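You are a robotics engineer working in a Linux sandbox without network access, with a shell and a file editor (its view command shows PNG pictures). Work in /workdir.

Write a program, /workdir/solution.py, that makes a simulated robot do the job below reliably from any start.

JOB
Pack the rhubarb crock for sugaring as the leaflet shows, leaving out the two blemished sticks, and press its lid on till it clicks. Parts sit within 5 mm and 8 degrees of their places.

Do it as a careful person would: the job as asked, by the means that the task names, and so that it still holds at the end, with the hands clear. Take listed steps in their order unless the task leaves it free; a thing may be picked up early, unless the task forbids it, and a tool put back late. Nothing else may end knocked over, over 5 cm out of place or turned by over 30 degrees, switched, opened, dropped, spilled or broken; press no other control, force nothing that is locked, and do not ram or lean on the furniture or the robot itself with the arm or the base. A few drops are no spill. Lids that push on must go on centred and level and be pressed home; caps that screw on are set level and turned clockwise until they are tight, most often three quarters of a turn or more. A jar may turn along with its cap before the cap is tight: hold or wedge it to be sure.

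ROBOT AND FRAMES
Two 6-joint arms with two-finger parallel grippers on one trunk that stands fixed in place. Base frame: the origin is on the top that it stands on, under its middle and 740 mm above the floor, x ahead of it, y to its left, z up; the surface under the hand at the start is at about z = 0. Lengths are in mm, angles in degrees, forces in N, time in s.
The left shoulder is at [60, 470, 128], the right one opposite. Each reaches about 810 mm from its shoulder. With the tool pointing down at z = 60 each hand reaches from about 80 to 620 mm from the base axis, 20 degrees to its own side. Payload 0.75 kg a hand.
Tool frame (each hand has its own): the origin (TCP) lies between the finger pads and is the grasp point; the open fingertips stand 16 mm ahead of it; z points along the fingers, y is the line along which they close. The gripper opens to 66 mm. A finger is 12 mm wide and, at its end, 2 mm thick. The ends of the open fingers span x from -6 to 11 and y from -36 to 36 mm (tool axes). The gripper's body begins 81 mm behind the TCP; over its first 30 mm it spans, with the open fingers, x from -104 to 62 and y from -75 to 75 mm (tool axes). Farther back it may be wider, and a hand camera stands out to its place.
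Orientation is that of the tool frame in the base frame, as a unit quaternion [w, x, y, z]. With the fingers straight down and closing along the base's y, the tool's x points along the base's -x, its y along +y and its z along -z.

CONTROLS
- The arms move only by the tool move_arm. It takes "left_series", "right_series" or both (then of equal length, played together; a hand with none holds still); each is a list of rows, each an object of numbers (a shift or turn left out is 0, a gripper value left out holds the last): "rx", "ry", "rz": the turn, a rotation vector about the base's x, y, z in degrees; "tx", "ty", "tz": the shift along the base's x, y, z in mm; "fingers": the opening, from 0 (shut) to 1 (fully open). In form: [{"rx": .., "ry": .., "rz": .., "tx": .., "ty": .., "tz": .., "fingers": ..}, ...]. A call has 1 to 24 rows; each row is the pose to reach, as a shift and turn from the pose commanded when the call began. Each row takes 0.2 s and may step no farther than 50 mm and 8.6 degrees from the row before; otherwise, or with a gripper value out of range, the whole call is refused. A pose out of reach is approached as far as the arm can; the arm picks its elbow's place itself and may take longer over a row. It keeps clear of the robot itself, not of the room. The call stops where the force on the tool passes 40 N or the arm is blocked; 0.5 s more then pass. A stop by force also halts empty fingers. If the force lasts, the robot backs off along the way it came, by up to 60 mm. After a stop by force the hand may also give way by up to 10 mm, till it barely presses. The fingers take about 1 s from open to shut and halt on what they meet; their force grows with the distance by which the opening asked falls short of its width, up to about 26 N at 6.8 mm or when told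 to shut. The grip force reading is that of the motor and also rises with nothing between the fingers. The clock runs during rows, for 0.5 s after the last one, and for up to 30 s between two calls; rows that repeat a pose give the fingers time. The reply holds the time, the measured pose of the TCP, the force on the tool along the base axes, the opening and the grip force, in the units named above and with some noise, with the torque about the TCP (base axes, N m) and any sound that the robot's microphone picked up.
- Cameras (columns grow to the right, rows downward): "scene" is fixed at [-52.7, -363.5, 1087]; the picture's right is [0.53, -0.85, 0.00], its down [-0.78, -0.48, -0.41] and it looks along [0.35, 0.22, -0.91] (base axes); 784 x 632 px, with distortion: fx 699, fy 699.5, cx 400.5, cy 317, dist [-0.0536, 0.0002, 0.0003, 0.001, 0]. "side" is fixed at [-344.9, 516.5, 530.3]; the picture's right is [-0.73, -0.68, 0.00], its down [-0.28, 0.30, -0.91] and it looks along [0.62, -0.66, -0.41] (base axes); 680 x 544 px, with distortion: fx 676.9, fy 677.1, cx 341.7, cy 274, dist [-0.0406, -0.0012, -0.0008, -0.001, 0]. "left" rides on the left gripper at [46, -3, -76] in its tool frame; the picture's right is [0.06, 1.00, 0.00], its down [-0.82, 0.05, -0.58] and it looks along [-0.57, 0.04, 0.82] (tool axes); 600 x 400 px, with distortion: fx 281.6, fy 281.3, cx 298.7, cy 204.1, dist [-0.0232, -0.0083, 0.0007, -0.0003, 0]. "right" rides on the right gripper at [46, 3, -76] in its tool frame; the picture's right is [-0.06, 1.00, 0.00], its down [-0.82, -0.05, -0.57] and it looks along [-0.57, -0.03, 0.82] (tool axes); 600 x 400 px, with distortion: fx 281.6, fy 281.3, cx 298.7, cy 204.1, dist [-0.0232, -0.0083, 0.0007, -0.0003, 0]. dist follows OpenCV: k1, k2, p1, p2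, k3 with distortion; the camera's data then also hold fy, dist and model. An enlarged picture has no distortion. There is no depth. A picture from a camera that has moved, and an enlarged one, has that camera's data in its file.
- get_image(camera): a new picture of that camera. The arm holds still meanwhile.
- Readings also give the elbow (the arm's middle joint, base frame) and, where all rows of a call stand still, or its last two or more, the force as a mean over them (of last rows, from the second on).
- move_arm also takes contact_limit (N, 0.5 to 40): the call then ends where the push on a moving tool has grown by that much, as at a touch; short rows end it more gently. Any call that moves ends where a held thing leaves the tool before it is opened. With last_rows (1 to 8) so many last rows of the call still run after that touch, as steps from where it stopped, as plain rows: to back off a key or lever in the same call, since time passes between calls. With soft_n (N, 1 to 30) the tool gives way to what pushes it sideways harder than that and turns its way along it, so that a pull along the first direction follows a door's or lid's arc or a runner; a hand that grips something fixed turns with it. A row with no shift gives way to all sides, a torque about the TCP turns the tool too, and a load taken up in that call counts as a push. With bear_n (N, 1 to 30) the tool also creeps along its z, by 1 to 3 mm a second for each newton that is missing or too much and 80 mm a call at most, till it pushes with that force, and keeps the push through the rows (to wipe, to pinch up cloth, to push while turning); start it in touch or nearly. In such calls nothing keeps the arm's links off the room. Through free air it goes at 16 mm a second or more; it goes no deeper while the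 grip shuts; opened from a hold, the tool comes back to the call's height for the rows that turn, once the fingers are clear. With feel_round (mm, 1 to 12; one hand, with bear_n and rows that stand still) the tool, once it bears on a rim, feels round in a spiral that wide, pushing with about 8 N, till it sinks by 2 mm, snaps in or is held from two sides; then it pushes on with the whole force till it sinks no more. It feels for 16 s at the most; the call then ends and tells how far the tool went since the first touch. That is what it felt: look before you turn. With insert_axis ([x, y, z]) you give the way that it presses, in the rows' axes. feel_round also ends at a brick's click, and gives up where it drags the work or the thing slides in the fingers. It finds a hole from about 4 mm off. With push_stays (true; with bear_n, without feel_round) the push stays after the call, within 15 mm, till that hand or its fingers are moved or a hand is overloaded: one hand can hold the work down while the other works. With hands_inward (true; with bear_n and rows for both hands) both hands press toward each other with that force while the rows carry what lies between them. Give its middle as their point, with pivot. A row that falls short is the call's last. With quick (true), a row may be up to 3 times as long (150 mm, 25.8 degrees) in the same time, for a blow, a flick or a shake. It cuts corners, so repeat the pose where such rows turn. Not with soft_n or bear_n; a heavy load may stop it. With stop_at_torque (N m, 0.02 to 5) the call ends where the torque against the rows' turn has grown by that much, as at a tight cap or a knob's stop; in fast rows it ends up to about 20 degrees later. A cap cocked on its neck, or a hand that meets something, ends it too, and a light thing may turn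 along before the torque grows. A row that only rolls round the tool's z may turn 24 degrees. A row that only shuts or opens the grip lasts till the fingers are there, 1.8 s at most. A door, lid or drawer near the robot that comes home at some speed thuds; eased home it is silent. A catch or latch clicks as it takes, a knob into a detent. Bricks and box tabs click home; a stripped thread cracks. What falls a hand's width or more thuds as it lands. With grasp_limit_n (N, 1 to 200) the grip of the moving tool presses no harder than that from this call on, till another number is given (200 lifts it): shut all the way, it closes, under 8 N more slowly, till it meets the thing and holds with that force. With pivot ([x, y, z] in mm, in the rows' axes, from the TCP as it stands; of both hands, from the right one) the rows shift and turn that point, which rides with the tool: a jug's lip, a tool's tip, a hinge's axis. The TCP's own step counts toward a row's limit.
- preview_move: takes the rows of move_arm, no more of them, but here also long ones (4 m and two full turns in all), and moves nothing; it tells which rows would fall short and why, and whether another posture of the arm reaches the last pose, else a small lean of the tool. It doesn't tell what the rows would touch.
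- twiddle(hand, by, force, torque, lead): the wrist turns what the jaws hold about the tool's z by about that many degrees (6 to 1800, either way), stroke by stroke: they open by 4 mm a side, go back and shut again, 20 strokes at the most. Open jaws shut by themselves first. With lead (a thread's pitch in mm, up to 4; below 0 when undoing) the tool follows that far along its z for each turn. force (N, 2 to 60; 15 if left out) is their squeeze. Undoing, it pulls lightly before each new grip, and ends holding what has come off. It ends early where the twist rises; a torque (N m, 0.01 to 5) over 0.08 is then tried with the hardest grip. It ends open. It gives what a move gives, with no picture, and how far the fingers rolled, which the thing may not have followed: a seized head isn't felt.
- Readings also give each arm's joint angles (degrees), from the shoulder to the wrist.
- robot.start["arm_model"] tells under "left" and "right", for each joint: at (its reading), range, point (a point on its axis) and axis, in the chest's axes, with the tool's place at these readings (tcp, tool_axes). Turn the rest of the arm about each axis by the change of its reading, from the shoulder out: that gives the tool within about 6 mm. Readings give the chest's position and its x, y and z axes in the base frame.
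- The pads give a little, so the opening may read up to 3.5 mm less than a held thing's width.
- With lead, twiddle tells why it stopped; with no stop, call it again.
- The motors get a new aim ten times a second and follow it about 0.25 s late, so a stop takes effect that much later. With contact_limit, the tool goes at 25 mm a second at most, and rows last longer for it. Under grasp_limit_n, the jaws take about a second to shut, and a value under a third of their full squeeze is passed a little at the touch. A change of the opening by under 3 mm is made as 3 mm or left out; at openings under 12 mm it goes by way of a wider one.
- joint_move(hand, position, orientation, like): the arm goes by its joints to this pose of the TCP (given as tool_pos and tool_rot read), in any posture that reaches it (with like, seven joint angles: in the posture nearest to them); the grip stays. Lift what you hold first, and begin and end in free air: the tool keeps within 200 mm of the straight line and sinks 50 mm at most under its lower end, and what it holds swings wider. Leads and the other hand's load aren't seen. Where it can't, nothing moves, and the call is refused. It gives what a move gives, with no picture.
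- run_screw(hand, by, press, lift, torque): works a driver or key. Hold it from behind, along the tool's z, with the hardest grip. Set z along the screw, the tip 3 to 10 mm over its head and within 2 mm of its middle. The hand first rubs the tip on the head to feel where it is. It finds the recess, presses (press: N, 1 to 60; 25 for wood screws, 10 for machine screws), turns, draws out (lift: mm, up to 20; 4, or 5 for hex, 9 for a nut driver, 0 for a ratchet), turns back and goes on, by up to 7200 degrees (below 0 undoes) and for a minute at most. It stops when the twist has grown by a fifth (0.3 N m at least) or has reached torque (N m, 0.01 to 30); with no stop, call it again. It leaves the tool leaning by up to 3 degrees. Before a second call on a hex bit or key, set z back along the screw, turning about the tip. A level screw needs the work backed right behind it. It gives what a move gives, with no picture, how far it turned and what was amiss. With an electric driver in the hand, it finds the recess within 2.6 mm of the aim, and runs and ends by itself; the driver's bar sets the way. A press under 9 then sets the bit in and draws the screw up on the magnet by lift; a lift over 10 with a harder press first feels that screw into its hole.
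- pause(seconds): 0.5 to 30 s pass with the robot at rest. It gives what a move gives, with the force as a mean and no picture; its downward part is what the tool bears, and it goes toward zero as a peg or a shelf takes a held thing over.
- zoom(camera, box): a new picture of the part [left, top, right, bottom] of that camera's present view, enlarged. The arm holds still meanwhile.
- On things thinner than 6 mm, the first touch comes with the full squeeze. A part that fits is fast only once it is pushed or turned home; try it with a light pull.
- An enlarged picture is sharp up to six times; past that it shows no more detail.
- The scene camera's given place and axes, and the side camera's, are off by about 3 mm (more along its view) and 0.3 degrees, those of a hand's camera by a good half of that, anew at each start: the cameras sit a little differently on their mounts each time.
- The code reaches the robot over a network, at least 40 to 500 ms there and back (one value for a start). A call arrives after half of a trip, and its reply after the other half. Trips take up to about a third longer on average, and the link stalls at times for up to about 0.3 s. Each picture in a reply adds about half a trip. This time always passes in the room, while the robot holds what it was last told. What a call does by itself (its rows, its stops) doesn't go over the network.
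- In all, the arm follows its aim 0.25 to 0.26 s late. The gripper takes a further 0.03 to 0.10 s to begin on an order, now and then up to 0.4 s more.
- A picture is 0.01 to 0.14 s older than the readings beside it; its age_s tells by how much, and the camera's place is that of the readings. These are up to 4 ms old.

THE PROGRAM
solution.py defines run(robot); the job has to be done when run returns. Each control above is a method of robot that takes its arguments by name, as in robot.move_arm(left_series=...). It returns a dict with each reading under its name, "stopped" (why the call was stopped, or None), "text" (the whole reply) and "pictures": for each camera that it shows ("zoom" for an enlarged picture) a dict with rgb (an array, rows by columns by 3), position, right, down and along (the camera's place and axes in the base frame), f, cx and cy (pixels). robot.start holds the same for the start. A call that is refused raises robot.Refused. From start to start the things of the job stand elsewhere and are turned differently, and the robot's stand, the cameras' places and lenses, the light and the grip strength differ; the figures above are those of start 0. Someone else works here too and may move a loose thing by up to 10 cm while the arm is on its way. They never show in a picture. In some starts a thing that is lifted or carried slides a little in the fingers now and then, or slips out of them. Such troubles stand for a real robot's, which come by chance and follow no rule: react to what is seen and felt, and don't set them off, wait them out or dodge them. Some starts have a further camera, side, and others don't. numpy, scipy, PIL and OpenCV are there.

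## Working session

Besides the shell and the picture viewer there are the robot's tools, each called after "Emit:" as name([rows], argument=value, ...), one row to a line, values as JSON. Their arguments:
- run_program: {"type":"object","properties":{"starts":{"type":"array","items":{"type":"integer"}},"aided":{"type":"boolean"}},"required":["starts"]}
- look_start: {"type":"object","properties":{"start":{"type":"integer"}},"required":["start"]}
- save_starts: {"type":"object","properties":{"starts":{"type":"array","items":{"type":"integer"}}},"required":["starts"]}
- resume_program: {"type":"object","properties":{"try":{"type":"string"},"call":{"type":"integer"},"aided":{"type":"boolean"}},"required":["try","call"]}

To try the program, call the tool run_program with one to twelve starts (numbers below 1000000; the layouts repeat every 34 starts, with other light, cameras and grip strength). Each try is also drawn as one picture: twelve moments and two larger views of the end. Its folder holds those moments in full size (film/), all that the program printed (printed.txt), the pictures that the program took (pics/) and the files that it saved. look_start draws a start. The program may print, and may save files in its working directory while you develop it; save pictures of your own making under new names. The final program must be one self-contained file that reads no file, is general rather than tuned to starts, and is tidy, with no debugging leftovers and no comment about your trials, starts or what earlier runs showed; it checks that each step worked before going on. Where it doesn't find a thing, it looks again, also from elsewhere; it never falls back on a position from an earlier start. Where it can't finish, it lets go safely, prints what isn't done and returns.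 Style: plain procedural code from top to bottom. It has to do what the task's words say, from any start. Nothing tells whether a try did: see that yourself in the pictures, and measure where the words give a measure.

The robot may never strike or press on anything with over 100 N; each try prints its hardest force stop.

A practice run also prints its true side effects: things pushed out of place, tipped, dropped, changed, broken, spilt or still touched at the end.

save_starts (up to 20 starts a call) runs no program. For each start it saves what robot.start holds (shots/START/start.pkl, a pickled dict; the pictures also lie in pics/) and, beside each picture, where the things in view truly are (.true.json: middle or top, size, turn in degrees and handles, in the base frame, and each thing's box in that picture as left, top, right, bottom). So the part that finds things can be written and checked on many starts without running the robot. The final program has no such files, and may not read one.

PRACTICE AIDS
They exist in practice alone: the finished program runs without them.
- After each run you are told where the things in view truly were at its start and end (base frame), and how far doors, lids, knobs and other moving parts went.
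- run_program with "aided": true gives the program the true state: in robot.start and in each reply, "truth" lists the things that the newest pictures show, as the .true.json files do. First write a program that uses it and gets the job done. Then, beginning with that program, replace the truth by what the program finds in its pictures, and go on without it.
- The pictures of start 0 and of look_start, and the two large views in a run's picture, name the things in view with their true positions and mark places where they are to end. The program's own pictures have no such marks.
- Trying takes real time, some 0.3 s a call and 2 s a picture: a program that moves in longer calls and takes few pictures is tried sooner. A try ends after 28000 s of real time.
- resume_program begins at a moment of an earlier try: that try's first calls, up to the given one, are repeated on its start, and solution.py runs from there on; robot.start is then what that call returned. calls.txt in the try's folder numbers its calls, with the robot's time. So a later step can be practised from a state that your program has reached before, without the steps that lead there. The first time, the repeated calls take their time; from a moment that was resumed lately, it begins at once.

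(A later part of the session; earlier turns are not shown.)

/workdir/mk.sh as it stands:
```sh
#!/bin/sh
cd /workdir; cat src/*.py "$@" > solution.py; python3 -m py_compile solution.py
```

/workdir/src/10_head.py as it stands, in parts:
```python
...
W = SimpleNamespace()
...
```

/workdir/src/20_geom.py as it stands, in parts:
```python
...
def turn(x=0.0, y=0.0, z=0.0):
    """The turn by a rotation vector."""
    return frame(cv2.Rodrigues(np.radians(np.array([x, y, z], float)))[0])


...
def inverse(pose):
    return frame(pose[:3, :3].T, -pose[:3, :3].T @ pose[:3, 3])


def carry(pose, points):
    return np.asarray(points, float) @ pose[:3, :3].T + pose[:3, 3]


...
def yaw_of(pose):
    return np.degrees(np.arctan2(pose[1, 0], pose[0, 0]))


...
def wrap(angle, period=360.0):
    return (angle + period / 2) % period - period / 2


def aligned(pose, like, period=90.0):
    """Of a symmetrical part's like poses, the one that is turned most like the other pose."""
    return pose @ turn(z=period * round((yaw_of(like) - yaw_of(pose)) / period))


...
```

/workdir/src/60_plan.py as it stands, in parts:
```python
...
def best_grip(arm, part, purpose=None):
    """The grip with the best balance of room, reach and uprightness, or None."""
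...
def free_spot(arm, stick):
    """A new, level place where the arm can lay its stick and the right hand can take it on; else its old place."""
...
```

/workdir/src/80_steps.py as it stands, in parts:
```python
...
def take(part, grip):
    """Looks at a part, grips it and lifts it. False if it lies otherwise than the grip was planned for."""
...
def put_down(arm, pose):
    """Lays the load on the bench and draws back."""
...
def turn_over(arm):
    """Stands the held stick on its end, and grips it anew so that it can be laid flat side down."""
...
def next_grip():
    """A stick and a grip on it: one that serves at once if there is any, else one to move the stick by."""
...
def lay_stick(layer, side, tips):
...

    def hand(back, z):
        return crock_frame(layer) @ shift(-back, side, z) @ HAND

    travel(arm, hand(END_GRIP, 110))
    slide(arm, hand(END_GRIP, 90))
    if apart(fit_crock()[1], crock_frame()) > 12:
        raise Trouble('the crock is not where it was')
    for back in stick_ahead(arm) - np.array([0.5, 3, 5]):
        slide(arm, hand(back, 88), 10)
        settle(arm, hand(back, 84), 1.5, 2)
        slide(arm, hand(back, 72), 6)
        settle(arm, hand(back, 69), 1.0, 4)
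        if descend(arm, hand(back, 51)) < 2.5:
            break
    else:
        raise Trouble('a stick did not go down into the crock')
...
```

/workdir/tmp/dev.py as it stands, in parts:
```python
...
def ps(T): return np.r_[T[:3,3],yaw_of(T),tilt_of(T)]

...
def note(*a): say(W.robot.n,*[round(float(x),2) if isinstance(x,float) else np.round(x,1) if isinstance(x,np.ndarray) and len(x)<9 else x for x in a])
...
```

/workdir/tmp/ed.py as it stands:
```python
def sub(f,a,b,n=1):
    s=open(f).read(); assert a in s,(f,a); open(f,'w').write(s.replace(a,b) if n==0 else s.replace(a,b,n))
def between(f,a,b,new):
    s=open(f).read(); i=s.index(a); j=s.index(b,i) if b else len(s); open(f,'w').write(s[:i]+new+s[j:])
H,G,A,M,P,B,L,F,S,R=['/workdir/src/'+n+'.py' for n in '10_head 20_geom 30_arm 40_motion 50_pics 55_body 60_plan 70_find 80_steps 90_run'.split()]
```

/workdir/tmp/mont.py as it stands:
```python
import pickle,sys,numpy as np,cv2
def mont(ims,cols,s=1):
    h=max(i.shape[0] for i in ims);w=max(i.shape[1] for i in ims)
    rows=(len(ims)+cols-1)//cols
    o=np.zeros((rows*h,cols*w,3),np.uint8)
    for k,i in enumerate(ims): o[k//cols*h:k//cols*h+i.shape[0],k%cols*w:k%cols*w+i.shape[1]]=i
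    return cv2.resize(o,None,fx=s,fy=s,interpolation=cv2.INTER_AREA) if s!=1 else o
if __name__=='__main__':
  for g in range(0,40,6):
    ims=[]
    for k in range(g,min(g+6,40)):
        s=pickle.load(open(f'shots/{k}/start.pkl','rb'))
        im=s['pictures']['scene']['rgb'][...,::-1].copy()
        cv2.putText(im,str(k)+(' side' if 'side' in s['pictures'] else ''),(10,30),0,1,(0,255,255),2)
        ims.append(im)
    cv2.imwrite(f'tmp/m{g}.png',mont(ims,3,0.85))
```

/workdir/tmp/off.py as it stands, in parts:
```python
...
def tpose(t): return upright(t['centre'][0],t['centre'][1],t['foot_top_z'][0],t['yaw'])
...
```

Emit:
run_program(starts=[240,241,243,244,245,246,247,248,233,235,237,258], aided=true)

```text
start 240: the program ran to its end; ended at 689 s after 545 calls; force stops 0; side effects: none; picture: runs/016_start240/film.png
truly, at the start (base frame, mm): glass crock middle [278.0, -151.0, 28.0], turned -77.0 degrees; drain grid middle [150.0, -316.0, 35.0], turned 78.0 degrees; sound rhubarb stick middle [165.0, 254.0, 14.0], turned 162.0 degrees; sound rhubarb stick middle [266.0, -13.0, 17.0], turned -2.0 degrees; sound rhubarb stick middle [147.0, 76.0, 13.0], turned 171.0 degrees; sound rhubarb stick middle [504.0, 251.0, 9.0], turned -88.0 degrees; sound rhubarb stick middle [360.0, 261.0, 16.0], turned -36.0 degrees; sound rhubarb stick middle [366.0, 165.0, 17.0], turned 11.0 degrees; sound rhubarb stick middle [373.0, 112.0, 17.0], turned 7.0 degrees; sound rhubarb stick middle [433.0, -101.0, 9.0], turned 16.0 degrees; crock weight middle [350.0, -317.0, 11.0], turned -92.0 degrees; crock lid middle [372.0, -524.0, 29.0], turned -35.0 degrees; rhubarb board middle [311.0, 103.0, 4.0], turned -82.0 degrees; blemished rhubarb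 stick middle [381.0, 58.0, 17.0], turned 7.0 degrees; blemished rhubarb stick middle [241.0, 148.0, 17.0], turned 6.0 degrees; screw band middle [320.0, 350.0, 10.0], turned -90.0 degrees
truly, at the end (base frame, mm): glass crock middle [278.0, -151.0, 28.0], turned -77.0 degrees; drain grid middle [278.0, -151.0, 40.0], turned 102.0 degrees; sound rhubarb stick middle [294.0, -148.0, 38.0], turned 104.0 degrees; sound rhubarb stick middle [286.0, -192.0, 20.0], turned 13.0 degrees; sound rhubarb stick middle [281.0, -170.0, 20.0], turned 14.0 degrees; sound rhubarb stick middle [261.0, -156.0, 38.0], turned -80.0 degrees; sound rhubarb stick middle [237.0, -160.0, 38.0], turned -77.0 degrees; sound rhubarb stick middle [317.0, -142.0, 38.0], turned -77.0 degrees; sound rhubarb stick middle [273.0, -135.0, 20.0], turned -170.0 degrees; sound rhubarb stick middle [269.0, -111.0, 20.0], turned 12.0 degrees; crock weight middle [279.0, -151.0, 58.0], turned -77.0 degrees; crock lid middle [278.0, -151.0, 77.0], turned 13.0 degrees; glass jar lid middle [311.0, 430.0, 8.0], turned -90.0 degrees; glass jar lid middle [235.0, 430.0, 8.0], turned -90.0 degrees; glass jar lid middle [387.0, 430.0, 8.0], turned -90.0 degrees; screw band middle [320.0, 350.0, 10.0], turned -90.0 degrees
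The crock is packed and its lid has clicked.

start 241: the program ran to its end; ended at 762 s after 559 calls; force stops 0; side effects: none; picture: runs/016_start241/film.png
truly, at the start (base frame, mm): glass crock middle [289.0, -55.0, 28.0], turned -93.0 degrees; drain grid middle [143.0, -147.0, 35.0], turned -123.0 degrees; sound rhubarb stick middle [200.0, 335.0, 14.0], turned -169.0 degrees; sound rhubarb stick middle [422.0, -47.0, 9.0], turned 108.0 degrees; sound rhubarb stick middle [255.0, 94.0, 17.0], turned -97.0 degrees; sound rhubarb stick middle [146.0, 138.0, 9.0], turned 96.0 degrees; sound rhubarb stick middle [312.0, 120.0, 17.0], turned 94.0 degrees; sound rhubarb stick middle [412.0, 336.0, 17.0], turned 125.0 degrees; sound rhubarb stick middle [226.0, 395.0, 9.0], turned 4.0 degrees; sound rhubarb stick middle [413.0, 92.0, 17.0], turned -3.0 degrees; crock weight middle [406.0, -189.0, 11.0], turned -102.0 degrees; crock lid middle [571.0, -323.0, 29.0], turned 145.0 degrees; blemished rhubarb stick middle [287.0, 254.0, 17.0], turned -2.0 degrees; rhubarb board middle [350.0, 200.0, 4.0], turned -90.0 degrees; blemished rhubarb stick middle [413.0, 146.0, 17.0], turned -1.0 degrees; rhubarb crock leaflet middle [590.0, 61.0, 133.0], turned -89.0 degrees
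truly, at the end (base frame, mm): glass crock middle [289.0, -56.0, 28.0], turned -93.0 degrees; drain grid middle [289.0, -55.0, 40.0], turned 176.0 degrees; sound rhubarb stick middle [247.0, -55.0, 38.0], turned 87.0 degrees; sound rhubarb stick middle [284.0, -98.0, 20.0], turned -3.0 degrees; sound rhubarb stick middle [289.0, -16.0, 20.0], turned 176.0 degrees; sound rhubarb stick middle [328.0, -58.0, 38.0], turned 88.0 degrees; sound rhubarb stick middle [285.0, -75.0, 20.0], turned -2.0 degrees; sound rhubarb stick middle [307.0, -58.0, 38.0], turned 87.0 degrees; sound rhubarb stick middle [270.0, -54.0, 38.0], turned -93.0 degrees; sound rhubarb stick middle [289.0, -38.0, 20.0], turned 176.0 degrees; crock weight middle [289.0, -56.0, 58.0], turned -93.0 degrees; crock lid middle [289.0, -56.0, 77.0], turned 176.0 degrees; glass jar lid middle [311.0, 530.0, 8.0], turned -90.0 degrees; glass jar lid middle [235.0, 530.0, 8.0], turned -90.0 degrees; glass jar lid middle [387.0, 530.0, 8.0], turned -90.0 degrees; screw band middle [320.0, 450.0, 10.0], turned -90.0 degrees
The crock is packed and its lid has clicked.

start 243: the program ran to its end; ended at 729 s after 535 calls; force stops 0; side effects: none; picture: runs/016_start243/film.png
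truly, at the start (base frame, mm): glass crock middle [349.0, -148.0, 28.0], turned -90.0 degrees; drain grid middle [209.0, -242.0, 35.0], turned 63.0 degrees; sound rhubarb stick middle [165.0, 201.0, 9.0], turned 106.0 degrees; sound rhubarb stick middle [222.0, 41.0, 14.0], turned -164.0 degrees; sound rhubarb stick middle [473.0, 156.0, 17.0], turned -151.0 degrees; sound rhubarb stick middle [228.0, -85.0, 9.0], turned -95.0 degrees; sound rhubarb stick middle [242.0, 99.0, 15.0], turned -14.0 degrees; sound rhubarb stick middle [470.0, -153.0, 9.0], turned -62.0 degrees; sound rhubarb stick middle [335.0, 271.0, 15.0], turned -163.0 degrees; sound rhubarb stick middle [338.0, -11.0, 17.0], turned -81.0 degrees; crock weight middle [423.0, -292.0, 11.0], turned -111.0 degrees; crock lid middle [253.0, -534.0, 29.0], turned -96.0 degrees; blemished rhubarb stick middle [318.0, 169.0, 17.0], turned -2.0 degrees; rhubarb board middle [382.0, 115.0, 4.0], turned -90.0 degrees; blemished rhubarb stick middle [445.0, 61.0, 17.0], turned -1.0 degrees; screw band middle [320.0, 350.0, 10.0], turned -90.0 degrees
truly, at the end (base frame, mm): glass crock middle [349.0, -148.0, 28.0], turned -90.0 degrees; drain grid middle [349.0, -147.0, 40.0], turned 90.0 degrees; sound rhubarb stick middle [367.0, -148.0, 38.0], turned -91.0 degrees; sound rhubarb stick middle [348.0, -130.0, 20.0], turned 178.0 degrees; sound rhubarb stick middle [307.0, -147.0, 38.0], turned -90.0 degrees; sound rhubarb stick middle [349.0, -107.0, 20.0], turned -180.0 degrees; sound rhubarb stick middle [389.0, -147.0, 38.0], turned -90.0 degrees; sound rhubarb stick middle [349.0, -189.0, 20.0], turned 180.0 degrees; sound rhubarb stick middle [330.0, -147.0, 38.0], turned -90.0 degrees; sound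 rhubarb stick middle [348.0, -165.0, 20.0], turned -180.0 degrees; crock weight middle [349.0, -148.0, 58.0], turned -90.0 degrees; crock lid middle [349.0, -148.0, 77.0], turned 0.0 degrees; glass jar lid middle [311.0, 430.0, 8.0], turned -90.0 degrees; glass jar lid middle [235.0, 430.0, 8.0], turned -90.0 degrees; glass jar lid middle [387.0, 430.0, 8.0], turned -90.0 degrees; filled jam jar middle [250.0, 760.0, 37.0], turned -82.0 degrees
The crock is packed and its lid has clicked.

start 244: the program ran to its end; ended at 951 s after 593 calls; force stops 0; side effects: none; picture: runs/016_start244/film.png
truly, at the start (base frame, mm): glass crock middle [311.0, -116.0, 28.0], turned -92.0 degrees; drain grid middle [148.0, -138.0, 35.0], turned -105.0 degrees; sound rhubarb stick middle [258.0, 303.0, 15.0], turned -128.0 degrees; sound rhubarb stick middle [149.0, 136.0, 14.0], turned 7.0 degrees; sound rhubarb stick middle [115.0, -9.0, 9.0], turned 136.0 degrees; sound rhubarb stick middle [239.0, 118.0, 17.0], turned -72.0 degrees; sound rhubarb stick middle [397.0, 341.0, 9.0], turned 177.0 degrees; sound rhubarb stick middle [540.0, 212.0, 9.0], turned 3.0 degrees; sound rhubarb stick middle [375.0, 151.0, 17.0], turned 2.0 degrees; sound rhubarb stick middle [436.0, -25.0, 14.0], turned -80.0 degrees; crock weight middle [378.0, -275.0, 11.0], turned 107.0 degrees; crock lid middle [350.0, -446.0, 29.0], turned 147.0 degrees; blemished rhubarb stick middle [247.0, 199.0, 17.0], turned 0.0 degrees; rhubarb board middle [313.0, 148.0, 4.0], turned -88.0 degrees; blemished rhubarb stick middle [378.0, 97.0, 17.0], turned 2.0 degrees; rhubarb crock leaflet middle [573.0, -75.0, 133.0], turned -92.0 degrees
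truly, at the end (base frame, mm): glass crock middle [311.0, -117.0, 28.0], turned -93.0 degrees; drain grid middle [312.0, -116.0, 40.0], turned 177.0 degrees; sound rhubarb stick middle [329.0, -118.0, 38.0], turned -95.0 degrees; sound rhubarb stick middle [350.0, -119.0, 38.0], turned -94.0 degrees; sound rhubarb stick middle [312.0, -77.0, 20.0], turned -3.0 degrees; sound rhubarb stick middle [310.0, -135.0, 20.0], turned 177.0 degrees; sound rhubarb stick middle [295.0, -117.0, 38.0], turned 89.0 degrees; sound rhubarb stick middle [269.0, -115.0, 38.0], turned -93.0 degrees; sound rhubarb stick middle [313.0, -99.0, 20.0], turned 178.0 degrees; sound rhubarb stick middle [309.0, -159.0, 20.0], turned 177.0 degrees; crock weight middle [312.0, -116.0, 58.0], turned 89.0 degrees; crock lid middle [311.0, -117.0, 77.0], turned 177.0 degrees; glass jar lid middle [337.0, 480.0, 8.0], turned -90.0 degrees; glass jar lid middle [261.0, 480.0, 8.0], turned -90.0 degrees; glass jar lid middle [413.0, 480.0, 8.0], turned -90.0 degrees; glass jar lid middle [185.0, 480.0, 8.0], turned -90.0 degrees
The crock is packed and its lid has clicked.

start 245: the program ran to its end; ended at 848 s after 537 calls; force stops 0; side effects: none; picture: runs/016_start245/film.png
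truly, at the start (base frame, mm): glass crock middle [94.0, -112.0, 28.0], turned -83.0 degrees; drain grid middle [153.0, -275.0, 35.0], turned -163.0 degrees; sound rhubarb stick middle [135.0, 21.0, 9.0], turned -52.0 degrees; sound rhubarb stick middle [305.0, -192.0, 9.0], turned 167.0 degrees; sound rhubarb stick middle [366.0, 237.0, 17.0], turned -114.0 degrees; sound rhubarb stick middle [409.0, -135.0, 9.0], turned 177.0 degrees; sound rhubarb stick middle [422.0, 93.0, 17.0], turned 174.0 degrees; sound rhubarb stick middle [109.0, 201.0, 9.0], turned -137.0 degrees; sound rhubarb stick middle [449.0, 149.0, 16.0], turned -4.0 degrees; sound rhubarb stick middle [364.0, -34.0, 17.0], turned 62.0 degrees; crock weight middle [355.0, -342.0, 11.0], turned 175.0 degrees; crock lid middle [348.0, -537.0, 29.0], turned -60.0 degrees; blemished rhubarb stick middle [380.0, 54.0, 17.0], turned -1.0 degrees; rhubarb board middle [317.0, 108.0, 4.0], turned -90.0 degrees; blemished rhubarb stick middle [254.0, 163.0, 17.0], turned -3.0 degrees; rhubarb crock leaflet middle [584.0, -115.0, 133.0], turned -90.0 degrees
truly, at the end (base frame, mm): glass crock middle [94.0, -112.0, 28.0], turned -83.0 degrees; drain grid middle [93.0, -112.0, 40.0], turned -83.0 degrees; sound rhubarb stick middle [135.0, -107.0, 20.0], turned -84.0 degrees; sound rhubarb stick middle [54.0, -120.0, 20.0], turned -84.0 degrees; sound rhubarb stick middle [98.0, -130.0, 38.0], turned -173.0 degrees; sound rhubarb stick middle [76.0, -114.0, 20.0], turned -84.0 degrees; sound rhubarb stick middle [100.0, -152.0, 38.0], turned -173.0 degrees; sound rhubarb stick middle [92.0, -70.0, 38.0], turned -174.0 degrees; sound rhubarb stick middle [95.0, -93.0, 38.0], turned -172.0 degrees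; sound rhubarb stick middle [111.0, -111.0, 20.0], turned 98.0 degrees; crock weight middle [93.0, -112.0, 58.0], turned -83.0 degrees; crock lid middle [94.0, -112.0, 77.0], turned 97.0 degrees; glass jar lid middle [337.0, 430.0, 8.0], turned -90.0 degrees; glass jar lid middle [261.0, 430.0, 8.0], turned -90.0 degrees; glass jar lid middle [413.0, 430.0, 8.0], turned -90.0 degrees; filled jam jar middle [310.0, 760.0, 37.0], turned -69.0 degrees
The crock is packed and its lid has clicked.

start 246: the program ran to its end; ended at 801 s after 589 calls; force stops 0; side effects: none; picture: runs/016_start246/film.png
truly, at the start (base frame, mm): glass crock middle [233.0, -123.0, 28.0], turned -14.0 degrees; drain grid middle [180.0, -301.0, 35.0], turned -148.0 degrees; sound rhubarb stick middle [228.0, 311.0, 9.0], turned -127.0 degrees; sound rhubarb stick middle [327.0, 64.0, 17.0], turned -82.0 degrees; sound rhubarb stick middle [117.0, 12.0, 9.0], turned -51.0 degrees; sound rhubarb stick middle [441.0, 144.0, 17.0], turned -173.0 degrees; sound rhubarb stick middle [413.0, 258.0, 17.0], turned 0.0 degrees; sound rhubarb stick middle [588.0, 299.0, 9.0], turned -28.0 degrees; sound rhubarb stick middle [398.0, -104.0, 9.0], turned -43.0 degrees; sound rhubarb stick middle [492.0, 13.0, 9.0], turned -96.0 degrees; crock weight middle [396.0, -222.0, 11.0], turned -99.0 degrees; crock lid middle [395.0, -402.0, 29.0], turned 110.0 degrees; blemished rhubarb stick middle [287.0, 204.0, 17.0], turned -2.0 degrees; rhubarb board middle [350.0, 150.0, 4.0], turned -90.0 degrees; blemished rhubarb stick middle [413.0, 96.0, 17.0], turned -1.0 degrees; rhubarb crock leaflet middle [626.0, -68.0, 133.0], turned -89.0 degrees
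truly, at the end (base frame, mm): glass crock middle [233.0, -123.0, 28.0], turned -14.0 degrees; drain grid middle [233.0, -123.0, 40.0], turned 167.0 degrees; sound rhubarb stick middle [250.0, -128.0, 38.0], turned -105.0 degrees; sound rhubarb stick middle [229.0, -142.0, 20.0], turned 165.0 degrees; sound rhubarb stick middle [241.0, -84.0, 20.0], turned 167.0 degrees; sound rhubarb stick middle [272.0, -131.0, 38.0], turned 76.0 degrees; sound rhubarb stick middle [192.0, -116.0, 38.0], turned -104.0 degrees; sound rhubarb stick middle [214.0, -120.0, 38.0], turned 78.0 degrees; sound rhubarb stick middle [223.0, -164.0, 20.0], turned 166.0 degrees; sound rhubarb stick middle [236.0, -105.0, 20.0], turned 165.0 degrees; crock weight middle [233.0, -123.0, 58.0], turned -104.0 degrees; crock lid middle [233.0, -123.0, 77.0], turned 166.0 degrees; glass jar lid middle [311.0, 480.0, 8.0], turned -90.0 degrees; glass jar lid middle [235.0, 480.0, 8.0], turned -90.0 degrees; glass jar lid middle [387.0, 480.0, 8.0], turned -90.0 degrees; screw band middle [320.0, 400.0, 10.0], turned -90.0 degrees
The crock is packed and its lid has clicked.

start 247: the program ran to its end; ended at 719 s after 564 calls; force stops 0; side effects: none; picture: runs/016_start247/film.png
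truly, at the start (base frame, mm): glass crock middle [368.0, -112.0, 28.0], turned 176.0 degrees; drain grid middle [89.0, -160.0, 35.0], turned -169.0 degrees; sound rhubarb stick middle [150.0, 256.0, 17.0], turned -49.0 degrees; sound rhubarb stick middle [495.0, 277.0, 9.0], turned 171.0 degrees; sound rhubarb stick middle [143.0, 49.0, 14.0], turned -105.0 degrees; sound rhubarb stick middle [241.0, -188.0, 9.0], turned 123.0 degrees; sound rhubarb stick middle [469.0, 147.0, 9.0], turned -94.0 degrees; sound rhubarb stick middle [340.0, 211.0, 17.0], turned 87.0 degrees; sound rhubarb stick middle [342.0, 120.0, 17.0], turned 3.0 degrees; sound rhubarb stick middle [370.0, -11.0, 17.0], turned 171.0 degrees; crock weight middle [365.0, -316.0, 11.0], turned -157.0 degrees; crock lid middle [417.0, -511.0, 29.0], turned 47.0 degrees; rhubarb crock leaflet middle [567.0, -164.0, 133.0], turned -92.0 degrees; blemished rhubarb stick middle [346.0, 67.0, 17.0], turned 3.0 degrees; rhubarb board middle [279.0, 116.0, 4.0], turned -86.0 degrees; blemished rhubarb stick middle [213.0, 166.0, 17.0], turned 2.0 degrees
truly, at the end (base frame, mm): glass crock middle [368.0, -112.0, 28.0], turned 176.0 degrees; drain grid middle [368.0, -112.0, 40.0], turned 176.0 degrees; sound rhubarb stick middle [348.0, -111.0, 38.0], turned 86.0 degrees; sound rhubarb stick middle [386.0, -112.0, 38.0], turned -94.0 degrees; sound rhubarb stick middle [368.0, -129.0, 20.0], turned 176.0 degrees; sound rhubarb stick middle [372.0, -71.0, 20.0], turned -3.0 degrees; sound rhubarb stick middle [406.0, -114.0, 38.0], turned 86.0 degrees; sound rhubarb stick middle [326.0, -111.0, 38.0], turned -94.0 degrees; sound rhubarb stick middle [369.0, -92.0, 20.0], turned -3.0 degrees; sound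 rhubarb stick middle [366.0, -154.0, 20.0], turned 176.0 degrees; crock weight middle [367.0, -113.0, 58.0], turned 176.0 degrees; crock lid middle [368.0, -112.0, 77.0], turned 86.0 degrees; glass jar lid middle [337.0, 430.0, 8.0], turned -90.0 degrees; glass jar lid middle [261.0, 430.0, 8.0], turned -90.0 degrees; filled jam jar middle [310.0, 760.0, 37.0], turned -69.0 degrees; glass jar lid middle [413.0, 430.0, 8.0], turned -90.0 degrees
The crock is packed and its lid has clicked.

start 248: the program ran to its end; ended at 675 s after 513 calls; force stops 0; side effects: none; picture: runs/016_start248/film.png
truly, at the start (base frame, mm): glass crock middle [267.0, -142.0, 28.0], turned -171.0 degrees; drain grid middle [187.0, -328.0, 35.0], turned -97.0 degrees; sound rhubarb stick middle [393.0, -147.0, 9.0], turned -93.0 degrees; sound rhubarb stick middle [187.0, 53.0, 17.0], turned -166.0 degrees; sound rhubarb stick middle [167.0, -34.0, 17.0], turned -1.0 degrees; sound rhubarb stick middle [309.0, 121.0, 17.0], turned -124.0 degrees; sound rhubarb stick middle [395.0, -17.0, 17.0], turned -135.0 degrees; sound rhubarb stick middle [138.0, 246.0, 15.0], turned -53.0 degrees; sound rhubarb stick middle [106.0, -159.0, 9.0], turned 135.0 degrees; crock weight middle [340.0, -278.0, 11.0], turned -76.0 degrees; crock lid middle [374.0, -472.0, 29.0], turned 121.0 degrees; blemished rhubarb stick middle [341.0, 48.0, 17.0], turned 4.0 degrees; rhubarb board middle [275.0, 96.0, 4.0], turned -86.0 degrees; blemished rhubarb stick middle [207.0, 145.0, 17.0], turned 2.0 degrees; rhubarb crock leaflet middle [569.0, -88.0, 133.0], turned -91.0 degrees; screw band middle [353.0, 350.0, 10.0], turned -90.0 degrees
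truly, at the end (base frame, mm): glass crock middle [267.0, -142.0, 28.0], turned -171.0 degrees; drain grid middle [268.0, -142.0, 40.0], turned -80.0 degrees; sound rhubarb stick middle [252.0, -146.0, 38.0], turned -82.0 degrees; sound rhubarb stick middle [274.0, -183.0, 20.0], turned -171.0 degrees; sound rhubarb stick middle [308.0, -134.0, 38.0], turned -80.0 degrees; sound rhubarb stick middle [261.0, -100.0, 20.0], turned 9.0 degrees; sound rhubarb stick middle [226.0, -148.0, 38.0], turned 100.0 degrees; sound rhubarb stick middle [266.0, -122.0, 20.0], turned -171.0 degrees; sound rhubarb stick middle [284.0, -140.0, 38.0], turned 101.0 degrees; sound rhubarb stick middle [270.0, -158.0, 20.0], turned 10.0 degrees; crock weight middle [268.0, -141.0, 58.0], turned -81.0 degrees; crock lid middle [267.0, -142.0, 77.0], turned -171.0 degrees; filled jam jar middle [310.0, 760.0, 37.0], turned -69.0 degrees; crank cap middle [195.0, -805.0, 9.0], turned -90.0 degrees; jam thermometer middle [215.0, -885.0, 41.0], turned -90.0 degrees; glass jar lid middle [185.0, 430.0, 8.0], turned -90.0 degrees
The crock is packed and its lid has clicked.

start 233: the program ran to its end; ended at 819 s after 574 calls; force stops 0; side effects: none; picture: runs/016_start233/film.png
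truly, at the start (base frame, mm): glass crock middle [318.0, -112.0, 28.0], turned -93.0 degrees; drain grid middle [165.0, -313.0, 35.0], turned 152.0 degrees; sound rhubarb stick middle [144.0, -70.0, 9.0], turned -114.0 degrees; sound rhubarb stick middle [266.0, 138.0, 17.0], turned 6.0 degrees; sound rhubarb stick middle [268.0, 84.0, 17.0], turned 0.0 degrees; sound rhubarb stick middle [310.0, 5.0, 17.0], turned -28.0 degrees; sound rhubarb stick middle [349.0, 274.0, 17.0], turned 18.0 degrees; sound rhubarb stick middle [568.0, 182.0, 9.0], turned -57.0 degrees; sound rhubarb stick middle [502.0, 19.0, 9.0], turned 93.0 degrees; sound rhubarb stick middle [438.0, -109.0, 9.0], turned -53.0 degrees; crock weight middle [373.0, -288.0, 11.0], turned -58.0 degrees; crock lid middle [390.0, -510.0, 29.0], turned -161.0 degrees; blemished rhubarb stick middle [263.0, 192.0, 17.0], turned 0.0 degrees; rhubarb board middle [329.0, 141.0, 4.0], turned -87.0 degrees; blemished rhubarb stick middle [394.0, 90.0, 17.0], turned 2.0 degrees; screw band middle [320.0, 350.0, 10.0], turned -90.0 degrees
truly, at the end (base frame, mm): glass crock middle [318.0, -112.0, 28.0], turned -93.0 degrees; drain grid middle [318.0, -112.0, 40.0], turned 177.0 degrees; sound rhubarb stick middle [317.0, -131.0, 20.0], turned 176.0 degrees; sound rhubarb stick middle [276.0, -109.0, 38.0], turned -94.0 degrees; sound rhubarb stick middle [319.0, -95.0, 20.0], turned -2.0 degrees; sound rhubarb stick middle [317.0, -154.0, 20.0], turned -3.0 degrees; sound rhubarb stick middle [300.0, -111.0, 38.0], turned -94.0 degrees; sound rhubarb stick middle [335.0, -113.0, 38.0], turned -95.0 degrees; sound rhubarb stick middle [358.0, -113.0, 38.0], turned -94.0 degrees; sound rhubarb stick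 middle [319.0, -72.0, 20.0], turned 177.0 degrees; crock weight middle [318.0, -112.0, 57.0], turned -4.0 degrees; crock lid middle [318.0, -112.0, 77.0], turned -93.0 degrees; glass jar lid middle [311.0, 430.0, 8.0], turned -90.0 degrees; glass jar lid middle [235.0, 430.0, 8.0], turned -90.0 degrees; glass jar lid middle [387.0, 430.0, 8.0], turned -90.0 degrees; filled jam jar middle [250.0, 760.0, 37.0], turned -82.0 degrees
The crock is packed and its lid has clicked.

start 235: the program ran to its end; ended at 671 s after 558 calls; force stops 0; side effects: none; picture: runs/016_start235/film.png
truly, at the start (base frame, mm): glass crock middle [341.0, -203.0, 28.0], turned -91.0 degrees; drain grid middle [218.0, -347.0, 35.0], turned -110.0 degrees; sound rhubarb stick middle [228.0, 209.0, 16.0], turned 114.0 degrees; sound rhubarb stick middle [202.0, -172.0, 9.0], turned 172.0 degrees; sound rhubarb stick middle [295.0, -114.0, 9.0], turned 179.0 degrees; sound rhubarb stick middle [496.0, 72.0, 9.0], turned -110.0 degrees; sound rhubarb stick middle [464.0, 246.0, 9.0], turned 178.0 degrees; sound rhubarb stick middle [187.0, -25.0, 14.0], turned 76.0 degrees; sound rhubarb stick middle [397.0, 163.0, 17.0], turned -134.0 degrees; sound rhubarb stick middle [476.0, -218.0, 9.0], turned -122.0 degrees; crock weight middle [416.0, -339.0, 11.0], turned -86.0 degrees; crock lid middle [334.0, -515.0, 29.0], turned 31.0 degrees; rhubarb board middle [326.0, 57.0, 4.0], turned -90.0 degrees; blemished rhubarb stick middle [389.0, 4.0, 17.0], turned 0.0 degrees; blemished rhubarb stick middle [262.0, 111.0, 17.0], turned -2.0 degrees; rhubarb crock leaflet middle [634.0, -165.0, 133.0], turned -90.0 degrees
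truly, at the end (base frame, mm): glass crock middle [341.0, -204.0, 28.0], turned -91.0 degrees; drain grid middle [341.0, -203.0, 40.0], turned -90.0 degrees; sound rhubarb stick middle [356.0, -206.0, 38.0], turned 90.0 degrees; sound rhubarb stick middle [340.0, -164.0, 20.0], turned 179.0 degrees; sound rhubarb stick middle [340.0, -187.0, 20.0], turned 177.0 degrees; sound rhubarb stick middle [382.0, -203.0, 38.0], turned -90.0 degrees; sound rhubarb stick middle [323.0, -205.0, 38.0], turned 88.0 degrees; sound rhubarb stick middle [341.0, -223.0, 20.0], turned -1.0 degrees; sound rhubarb stick middle [299.0, -206.0, 38.0], turned 89.0 degrees; sound rhubarb stick middle [339.0, -246.0, 20.0], turned 179.0 degrees; crock weight middle [340.0, -203.0, 58.0], turned -91.0 degrees; crock lid middle [341.0, -204.0, 77.0], turned 89.0 degrees; filled jam jar middle [250.0, 710.0, 37.0], turned -82.0 degrees; filled jam jar middle [360.0, 710.0, 37.0], turned -69.0 degrees; glass jar lid middle [311.0, 380.0, 8.0], turned -90.0 degrees; glass jar lid middle [235.0, 380.0, 8.0], turned -90.0 degrees
The crock is packed and its lid has clicked.

start 237: the program ran to its end; ended at 662 s after 498 calls; force stops 0; side effects: none; picture: runs/016_start237/film.png
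truly, at the start (base frame, mm): glass crock middle [345.0, -195.0, 28.0], turned -90.0 degrees; drain grid middle [291.0, -360.0, 35.0], turned 85.0 degrees; sound rhubarb stick middle [175.0, 178.0, 15.0], turned -34.0 degrees; sound rhubarb stick middle [266.0, 58.0, 17.0], turned 8.0 degrees; sound rhubarb stick middle [270.0, 4.0, 17.0], turned 2.0 degrees; sound rhubarb stick middle [499.0, -11.0, 9.0], turned -99.0 degrees; sound rhubarb stick middle [402.0, 117.0, 17.0], turned -20.0 degrees; sound rhubarb stick middle [492.0, -158.0, 9.0], turned 87.0 degrees; sound rhubarb stick middle [192.0, -68.0, 14.0], turned -36.0 degrees; sound rhubarb stick middle [196.0, -177.0, 9.0], turned 125.0 degrees; crock weight middle [465.0, -285.0, 11.0], turned -90.0 degrees; crock lid middle [432.0, -573.0, 29.0], turned 59.0 degrees; blemished rhubarb stick middle [396.0, 15.0, 17.0], turned 4.0 degrees; rhubarb board middle [329.0, 63.0, 4.0], turned -85.0 degrees; blemished rhubarb stick middle [261.0, 112.0, 17.0], turned 3.0 degrees; screw band middle [320.0, 300.0, 10.0], turned -90.0 degrees
truly, at the end (base frame, mm): glass crock middle [345.0, -195.0, 28.0], turned -90.0 degrees; drain grid middle [345.0, -195.0, 40.0], turned 90.0 degrees; sound rhubarb stick middle [327.0, -196.0, 38.0], turned -94.0 degrees; sound rhubarb stick middle [385.0, -195.0, 38.0], turned 90.0 degrees; sound rhubarb stick middle [345.0, -176.0, 20.0], turned 0.0 degrees; sound rhubarb stick middle [303.0, -194.0, 38.0], turned -90.0 degrees; sound rhubarb stick middle [362.0, -195.0, 38.0], turned -92.0 degrees; sound rhubarb stick middle [343.0, -237.0, 20.0], turned 0.0 degrees; sound rhubarb stick middle [342.0, -213.0, 20.0], turned -1.0 degrees; sound rhubarb stick middle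 [345.0, -154.0, 20.0], turned 0.0 degrees; crock weight middle [346.0, -195.0, 58.0], turned -90.0 degrees; crock lid middle [345.0, -195.0, 77.0], turned 90.0 degrees; filled jam jar middle [250.0, 710.0, 37.0], turned -82.0 degrees; filled jam jar middle [360.0, 710.0, 37.0], turned -69.0 degrees; glass jar lid middle [311.0, 380.0, 8.0], turned -90.0 degrees; glass jar lid middle [235.0, 380.0, 8.0], turned -90.0 degrees
The crock is packed and its lid has clicked.

start 258: the program ran to its end; ended at 736 s after 558 calls; force stops 0; side effects: none; picture: runs/016_start258/film.png
truly, at the start (base frame, mm): glass crock middle [340.0, -136.0, 28.0], turned -85.0 degrees; drain grid middle [184.0, -271.0, 35.0], turned 86.0 degrees; sound rhubarb stick middle [137.0, -19.0, 9.0], turned -93.0 degrees; sound rhubarb stick middle [182.0, -133.0, 9.0], turned 153.0 degrees; sound rhubarb stick middle [278.0, 4.0, 17.0], turned 63.0 degrees; sound rhubarb stick middle [88.0, 169.0, 9.0], turned 56.0 degrees; sound rhubarb stick middle [329.0, 258.0, 15.0], turned 157.0 degrees; sound rhubarb stick middle [482.0, 135.0, 16.0], turned -57.0 degrees; sound rhubarb stick middle [459.0, 256.0, 16.0], turned -123.0 degrees; sound rhubarb stick middle [443.0, -78.0, 14.0], turned 104.0 degrees; crock weight middle [397.0, -274.0, 11.0], turned -15.0 degrees; crock lid middle [260.0, -514.0, 29.0], turned -157.0 degrees; blemished rhubarb stick middle [287.0, 154.0, 17.0], turned -2.0 degrees; rhubarb board middle [350.0, 100.0, 4.0], turned -90.0 degrees; blemished rhubarb stick middle [413.0, 46.0, 17.0], turned -1.0 degrees; screw band middle [320.0, 350.0, 10.0], turned -90.0 degrees
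truly, at the end (base frame, mm): glass crock middle [340.0, -136.0, 28.0], turned -85.0 degrees; drain grid middle [340.0, -137.0, 40.0], turned 95.0 degrees; sound rhubarb stick middle [340.0, -118.0, 20.0], turned -176.0 degrees; sound rhubarb stick middle [341.0, -154.0, 20.0], turned 6.0 degrees; sound rhubarb stick middle [339.0, -95.0, 20.0], turned 4.0 degrees; sound rhubarb stick middle [359.0, -136.0, 38.0], turned 95.0 degrees; sound rhubarb stick middle [299.0, -143.0, 38.0], turned 95.0 degrees; sound rhubarb stick middle [382.0, -132.0, 38.0], turned -85.0 degrees; sound rhubarb stick middle [322.0, -138.0, 38.0], turned -87.0 degrees; sound rhubarb stick middle [343.0, -178.0, 20.0], turned 5.0 degrees; crock weight middle [340.0, -137.0, 58.0], turned 4.0 degrees; crock lid middle [340.0, -136.0, 77.0], turned -85.0 degrees; crank cap middle [245.0, -805.0, 9.0], turned -90.0 degrees; jam thermometer middle [265.0, -885.0, 41.0], turned -90.0 degrees; glass jar lid middle [235.0, 430.0, 8.0], turned -90.0 degrees; thermometer holder middle [265.0, -885.0, 33.0], turned -90.0 degrees
The crock is packed and its lid has clicked.
```

```bash
cd /workdir/tmp && python3 chk.py 016 | cut -c1-230; cd ..; grep -H "TROUBLE\|NO FREE\|PUSH" runs/016*/dev.txt | sed 's/runs.016_start//; s/.dev.txt//' | cut -c1-150 | head -30; cp -r src src_016; for d in runs/016*; do echo -n "$(basename $d) takes $(grep -c ' room ' $d/dev.txt) grips $(grep -c ' grip ' $d/dev.txt); "; done
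```

```text
start233 OK  gr0.0/0 1.8/1 2.5/1 0.2/1 2.6/0 0.8/1 0.2/2 1.1/1 1.1/0 we1.0/1 li0.0/0 drift 0 | troubles 1 push 0 stops 0 calls 574
start235 OK  gr1.0/1 2.8/1 1.7/0 1.3/2 2.1/1 1.5/1 1.8/0 3.5/0 2.7/0 we1.4/0 li0.0/0 drift 1 | troubles 0 push 0 stops 0 calls 558
start237 OK  gr0.0/0 1.3/4 0.3/0 1.8/0 2.5/0 0.2/2 3.0/0 3.1/1 1.3/0 we1.0/0 li0.0/0 drift 0 | troubles 0 push 0 stops 0 calls 498
start240 OK  gr0.0/1 1.2/1 2.5/0 2.4/1 1.2/3 2.3/0 0.3/0 1.4/3 1.3/1 we1.0/0 li0.0/0 drift 0 | troubles 0 push 0 stops 0 calls 545
start241 OK  gr1.0/1 2.6/0 3.8/0 2.1/1 0.7/1 3.6/1 1.4/0 2.1/0 1.2/1 we0.0/0 li0.0/1 drift 1 | troubles 0 push 0 stops 0 calls 559
start243 OK  gr1.0/0 0.8/1 1.3/2 2.5/0 1.3/0 1.0/0 1.3/0 2.1/0 1.0/0 we0.0/0 li0.0/0 drift 0 | troubles 0 push 0 stops 0 calls 535
start244 OK  gr1.4/0 0.8/2 0.7/1 1.1/0 0.8/0 1.5/2 2.4/0 1.4/1 2.4/0 we1.4/2 li0.0/0 drift 1 | troubles 0 push 0 stops 0 calls 593
start245 OK  gr1.0/0 1.6/1 3.2/1 2.1/0 0.9/1 1.3/0 3.8/1 3.6/1 1.1/1 we1.0/0 li0.0/0 drift 0 | troubles 0 push 0 stops 0 calls 537
start246 OK  gr0.0/1 0.9/1 2.3/1 1.7/1 1.7/0 3.6/0 2.6/2 2.5/0 1.8/1 we0.0/0 li0.0/0 drift 0 | troubles 0 push 0 stops 0 calls 589
start247 OK  gr0.0/0 2.8/0 1.5/0 1.2/0 1.9/1 1.8/0 3.0/0 2.8/1 2.5/0 we1.4/0 li0.0/0 drift 0 | troubles 0 push 0 stops 0 calls 564
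start248 OK  gr1.0/1 2.4/1 2.0/0 2.5/1 2.8/0 1.8/1 3.5/0 0.7/2 1.0/1 we1.4/0 li0.0/0 drift 0 | troubles 1 push 0 stops 0 calls 513
start258 OK  gr1.0/0 1.7/1 1.0/1 2.9/1 2.4/0 3.8/0 2.5/0 1.0/2 2.5/0 we1.0/1 li0.0/0 drift 0 | troubles 1 push 0 stops 0 calls 558
233:21 TROUBLE the grid is not where it was
248:440 TROUBLE the weight is not where it was
258:517 TROUBLE the lid is not where it was
016_start233 takes 16 grips 16; 016_start235 takes 16 grips 16; 016_start237 takes 14 grips 14; 016_start240 takes 16 grips 16; 016_start241 takes 17 grips 17; 016_start243 takes 15 grips 15; 016_start244 takes 17 grips 17; 016_start245 takes 15 grips 15; 016_start246 takes 16 grips 16; 016_start247 takes 16 grips 16; 016_start248 takes 15 grips 14; 016_start258 takes 16 grips 15; 
```

View /workdir/runs/016_start245/film.png

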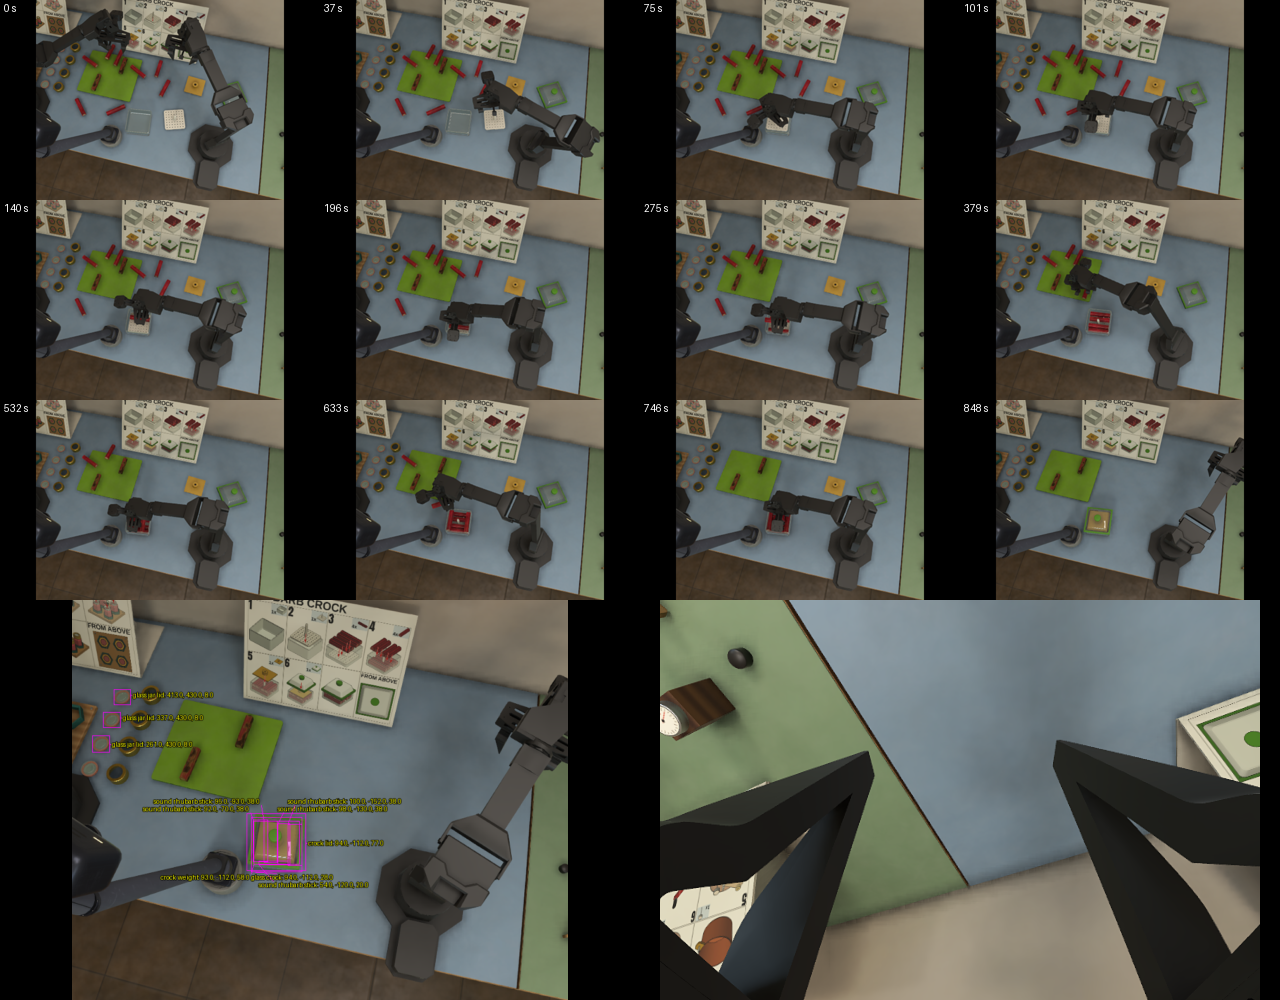

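```bash
cd /workdir/tmp && cat > t40.py <<'E'
from off import *
R=[]
for d in sorted(glob.glob('/workdir/runs/'+sys.argv[1]+'*')):
    D=pickle.load(open(d+'/log.pkl','rb')); T=None
    if 'clicked' not in open(d+'/printed.txt').read(): continue
    for n,name,k,r in D['log']:
        t=r.get('truth') or []
        if any(x['name']=='glass crock' for x in t) and sum(x['name'].startswith('sound') for x in t)>=8: T=t
    mine=[q['crock'] for q in D['views'] if q['crock'] is not None][-1]
    C=aligned(tpose([t for t in T if t['name']=='glass crock'][0]),mine)
    for t in T:
        if t['name'].startswith('sound'):
            p=carry(inverse(C),t['centre']); layer=int(p[2]>29); p=carry(inverse(C@turn(z=90*layer)),t['centre'])
            outer=abs(p[1])>29
            R.append((layer,outer,np.sign(p[1]),p[0],abs(p[1])-(39.7 if outer else 17.2),p[2]-(20,38)[layer],wrap(t['yaw']-yaw_of(C),90),t['tilt']))
R=np.array(R)
for l in (0,1):
  for o in (1,0):
    for s in (-1,1):
        X=R[(R[:,0]==l)&(R[:,1]==o)&(R[:,2]==s)][:,3:]
        e=np.linalg.norm(X[:,:3],axis=1)
        print(l,'outer' if o else 'inner',s,len(X),'mean',X.mean(0),'sd',X.std(0),'along rng',X[:,0].min().round(1),X[:,0].max().round(1),'err',np.percentile(e,(50,90,100)))
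E
python3 t40.py '01[456]'
```

```text
0 outer -1 33 mean [-0.41  1.99 -0.    0.    0.  ] sd [1.22 0.53 0.   0.25 0.  ] along rng -2.8 2.7 err [2.36 3.43 3.75]
0 outer 1 33 mean [-0.02  1.26 -0.    0.03  0.  ] sd [1.35 1.04 0.   0.52 0.  ] along rng -3.1 2.9 err [1.86 2.89 3.55]
0 inner -1 33 mean [-0.41  0.81 -0.   -0.09  0.  ] sd [1.19 1.15 0.   1.31 0.  ] along rng -3.0 2.1 err [1.73 2.86 3.66]
0 inner 1 33 mean [-0.61  0.83 -0.   -0.42  0.  ] sd [1.29 1.11 0.   1.41 0.  ] along rng -4.3 2.1 err [1.58 2.85 4.37]
1 outer -1 33 mean [ 0.33  1.03 -0.    0.    0.  ] sd [1.25 1.2  0.   0.49 0.  ] along rng -3.1 2.9 err [1.78 2.88 3.85]
1 outer 1 33 mean [-0.57  1.92 -0.    0.03  0.  ] sd [1.67 0.63 0.   0.39 0.  ] along rng -4.1 3.1 err [2.51 3.54 4.63]
1 inner -1 33 mean [-0.63  0.58 -0.   -0.39  0.  ] sd [1.29 1.29 0.   1.35 0.  ] along rng -3.3 2.1 err [1.78 2.92 3.86]
1 inner 1 33 mean [-0.72  0.95 -0.   -0.42  0.  ] sd [1.37 1.22 0.   1.54 0.  ] along rng -3.3 2.0 err [2.1  2.96 3.8 ]
```

```bash
cd /workdir/tmp && cat > t41.py <<'E'
from off import *
import re
R=[]
for d in sorted(glob.glob('/workdir/runs/'+sys.argv[1]+'*')):
    D=pickle.load(open(d+'/log.pkl','rb')); L={n:r for n,name,k,r in D['log']}
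    if 'clicked' not in open(d+'/printed.txt').read(): continue
    lines=open(d+'/dev.txt').read().split('\n'); j=0
    rel=[int(l.split()[0]) for l in lines if ' release ' in l]
    hov=[[float(x) for x in l.split()[2:5]] for l in lines if ' hover ' in l and 'TRUE' not in l]
    if len(rel)!=8: continue
    for j,n in enumerate(rel):
        mine=[q['crock'] for q in D['views'] if q['call']<=n][-1]; layer=j//4
        def state(m,near):
            T=L[m].get('truth') or []; c=[t for t in T if t['name']=='glass crock']
            if not c: return None
            C=aligned(tpose(c[0]),mine)@turn(z=90*layer)
            P=[np.r_[carry(inverse(C),t['centre']),t['tilt']] for t in T if t['name'].startswith('sound') and abs(wrap(t['yaw']-yaw_of(C),180))<20]
            return min(P,key=lambda p:np.linalg.norm((p[:3]-near)*(1,2,1))) if P else None
        side=(-20.5,20.5,-18.2,18.2)[j%4]
        a=state(n,(0,side,20+18*layer+10)); b=state(n+1,(0,side,20+18*layer)); c=state(n+3,(0,side,20+18*layer))
        e=state(rel[layer*4+3]+3,(0,(-41,41,-18,18)[j%4],20+18*layer))
        if a is None or b is None or c is None or e is None: continue
        R.append((int(d[-3:]),j,a[0],b[0],c[0],e[0],a[2]-20-18*layer,a[3]))
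R=np.array(R)
for j in range(8):
    X=R[R[:,1]==j]; print(j,len(X),'held %.1f+-%.1f  opened %+.1f+-%.1f  withdrawn %+.1f+-%.1f  later %+.1f+-%.1f  height %.1f'%(X[:,2].mean(),X[:,2].std(),(X[:,3]-X[:,2]).mean(),(X[:,3]-X[:,2]).std(),(X[:,4]-X[:,3]).mean(),(X[:,4]-X[:,3]).std(),(X[:,5]-X[:,4]).mean(),(X[:,5]-X[:,4]).std(),X[:,6].mean()))
print(R[np.abs(R[:,5])>2.9].round(1))
runs=np.unique(R[:,0]); print('between-run sd',np.std([R[(R[:,0]==r)&(R[:,1]//4==l),2].mean() for r in runs for l in (0,1)]),'within',np.mean([R[(R[:,0]==r)&(R[:,1]//4==l),2].std(ddof=1) for r in runs for l in (0,1)]))
E
python3 t41.py '01[456]'
```

```text
0 33 held 0.3+-1.1  opened -0.8+-0.8  withdrawn +0.0+-0.0  later +0.1+-0.7  height 11.3
1 33 held 0.3+-1.0  opened -0.8+-0.5  withdrawn +0.0+-0.0  later +0.4+-0.6  height 11.7
2 33 held 0.3+-0.9  opened -0.8+-0.6  withdrawn +0.0+-0.0  later +0.0+-0.1  height 14.8
3 33 held 0.3+-1.3  opened -0.9+-0.6  withdrawn +0.0+-0.0  later +0.0+-0.0  height 15.3
4 33 held 0.2+-0.9  opened -0.2+-0.5  withdrawn +0.0+-0.0  later +0.5+-0.7  height 4.2
5 33 held 0.1+-0.9  opened -0.2+-0.6  withdrawn +0.0+-0.0  later -0.3+-0.7  height 4.4
6 33 held 0.3+-0.9  opened -0.7+-0.6  withdrawn +0.0+-0.0  later +0.1+-0.4  height 14.6
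7 33 held 0.1+-1.0  opened -0.6+-0.7  withdrawn +0.0+-0.0  later +0.0+-0.0  height 15.0
[[187.    3.   -0.6  -3.6  -3.6  -3.6  17.    6. ]
 [198.    3.   -3.7  -3.6  -3.6  -3.6  13.    6. ]
 [222.    1.    2.4   2.4   2.4   3.9  10.    2. ]
 [226.    0.   -1.2  -2.3  -2.3  -3.4  12.    7. ]
 [241.    2.   -2.1  -3.1  -3.1  -3.1  15.    1. ]
 [245.    1.   -1.4  -3.5  -3.5  -3.1  14.    7. ]
 [245.    4.   -2.6  -2.6  -2.6  -3.1   5.    1. ]
 [245.    6.   -2.3  -3.3  -3.3  -3.3  16.    1. ]
 [246.    5.   -1.2  -2.2  -2.2  -3.1   3.    1. ]
 [258.    5.   -1.2  -2.2  -2.2  -3.4   3.    3. ]]
between-run sd 0.7551499411033987 within 0.7135644318641717
```

```bash
cd /workdir/tmp && python3 - <<'E'
exec(open('/workdir/tmp/ed.py').read())
sub(S,"np.array([0.5, 3, 5])","np.array([0.8, 3, 5])")
E
cat > inj.py <<'E'
# fault injection
_ahead=stick_ahead; CNT=[0]
def stick_ahead(arm):
    CNT[0]+=1; e={1:-6.5,4:-6.5,6:6.0,7:-6.5}.get(CNT[0],0); note('INJECT',e)
    return _ahead(arm)+e
def sabotage():
    global check_load
    stick,grip=next_grip()
    take(stick,grip)
    stick.roll=90
    put_down(grip.arm,free_spot(grip.arm,stick))
    grip=best_grip(W.right,stick,'turn')
    take(stick,grip); stick.roll=90
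    keep=check_load; check_load=lambda arm:None
    try: turn_over(W.right)
    finally: check_load=keep
    put_down(W.right,free_spot(W.right,stick))
    note('SABOTAGED',ps(stick.pose),[(t['centre'],t['tilt']) for t in W.robot.truth if t['name'].startswith('sound') and t['tilt']>20])
_job=job
def job():
    s=_job(); return s[:5]+[('sabotage',sabotage)]+s[5:]
E
cd .. && ./mk.sh tmp/dev.py tmp/inj.py
```

```text
(no output)
```

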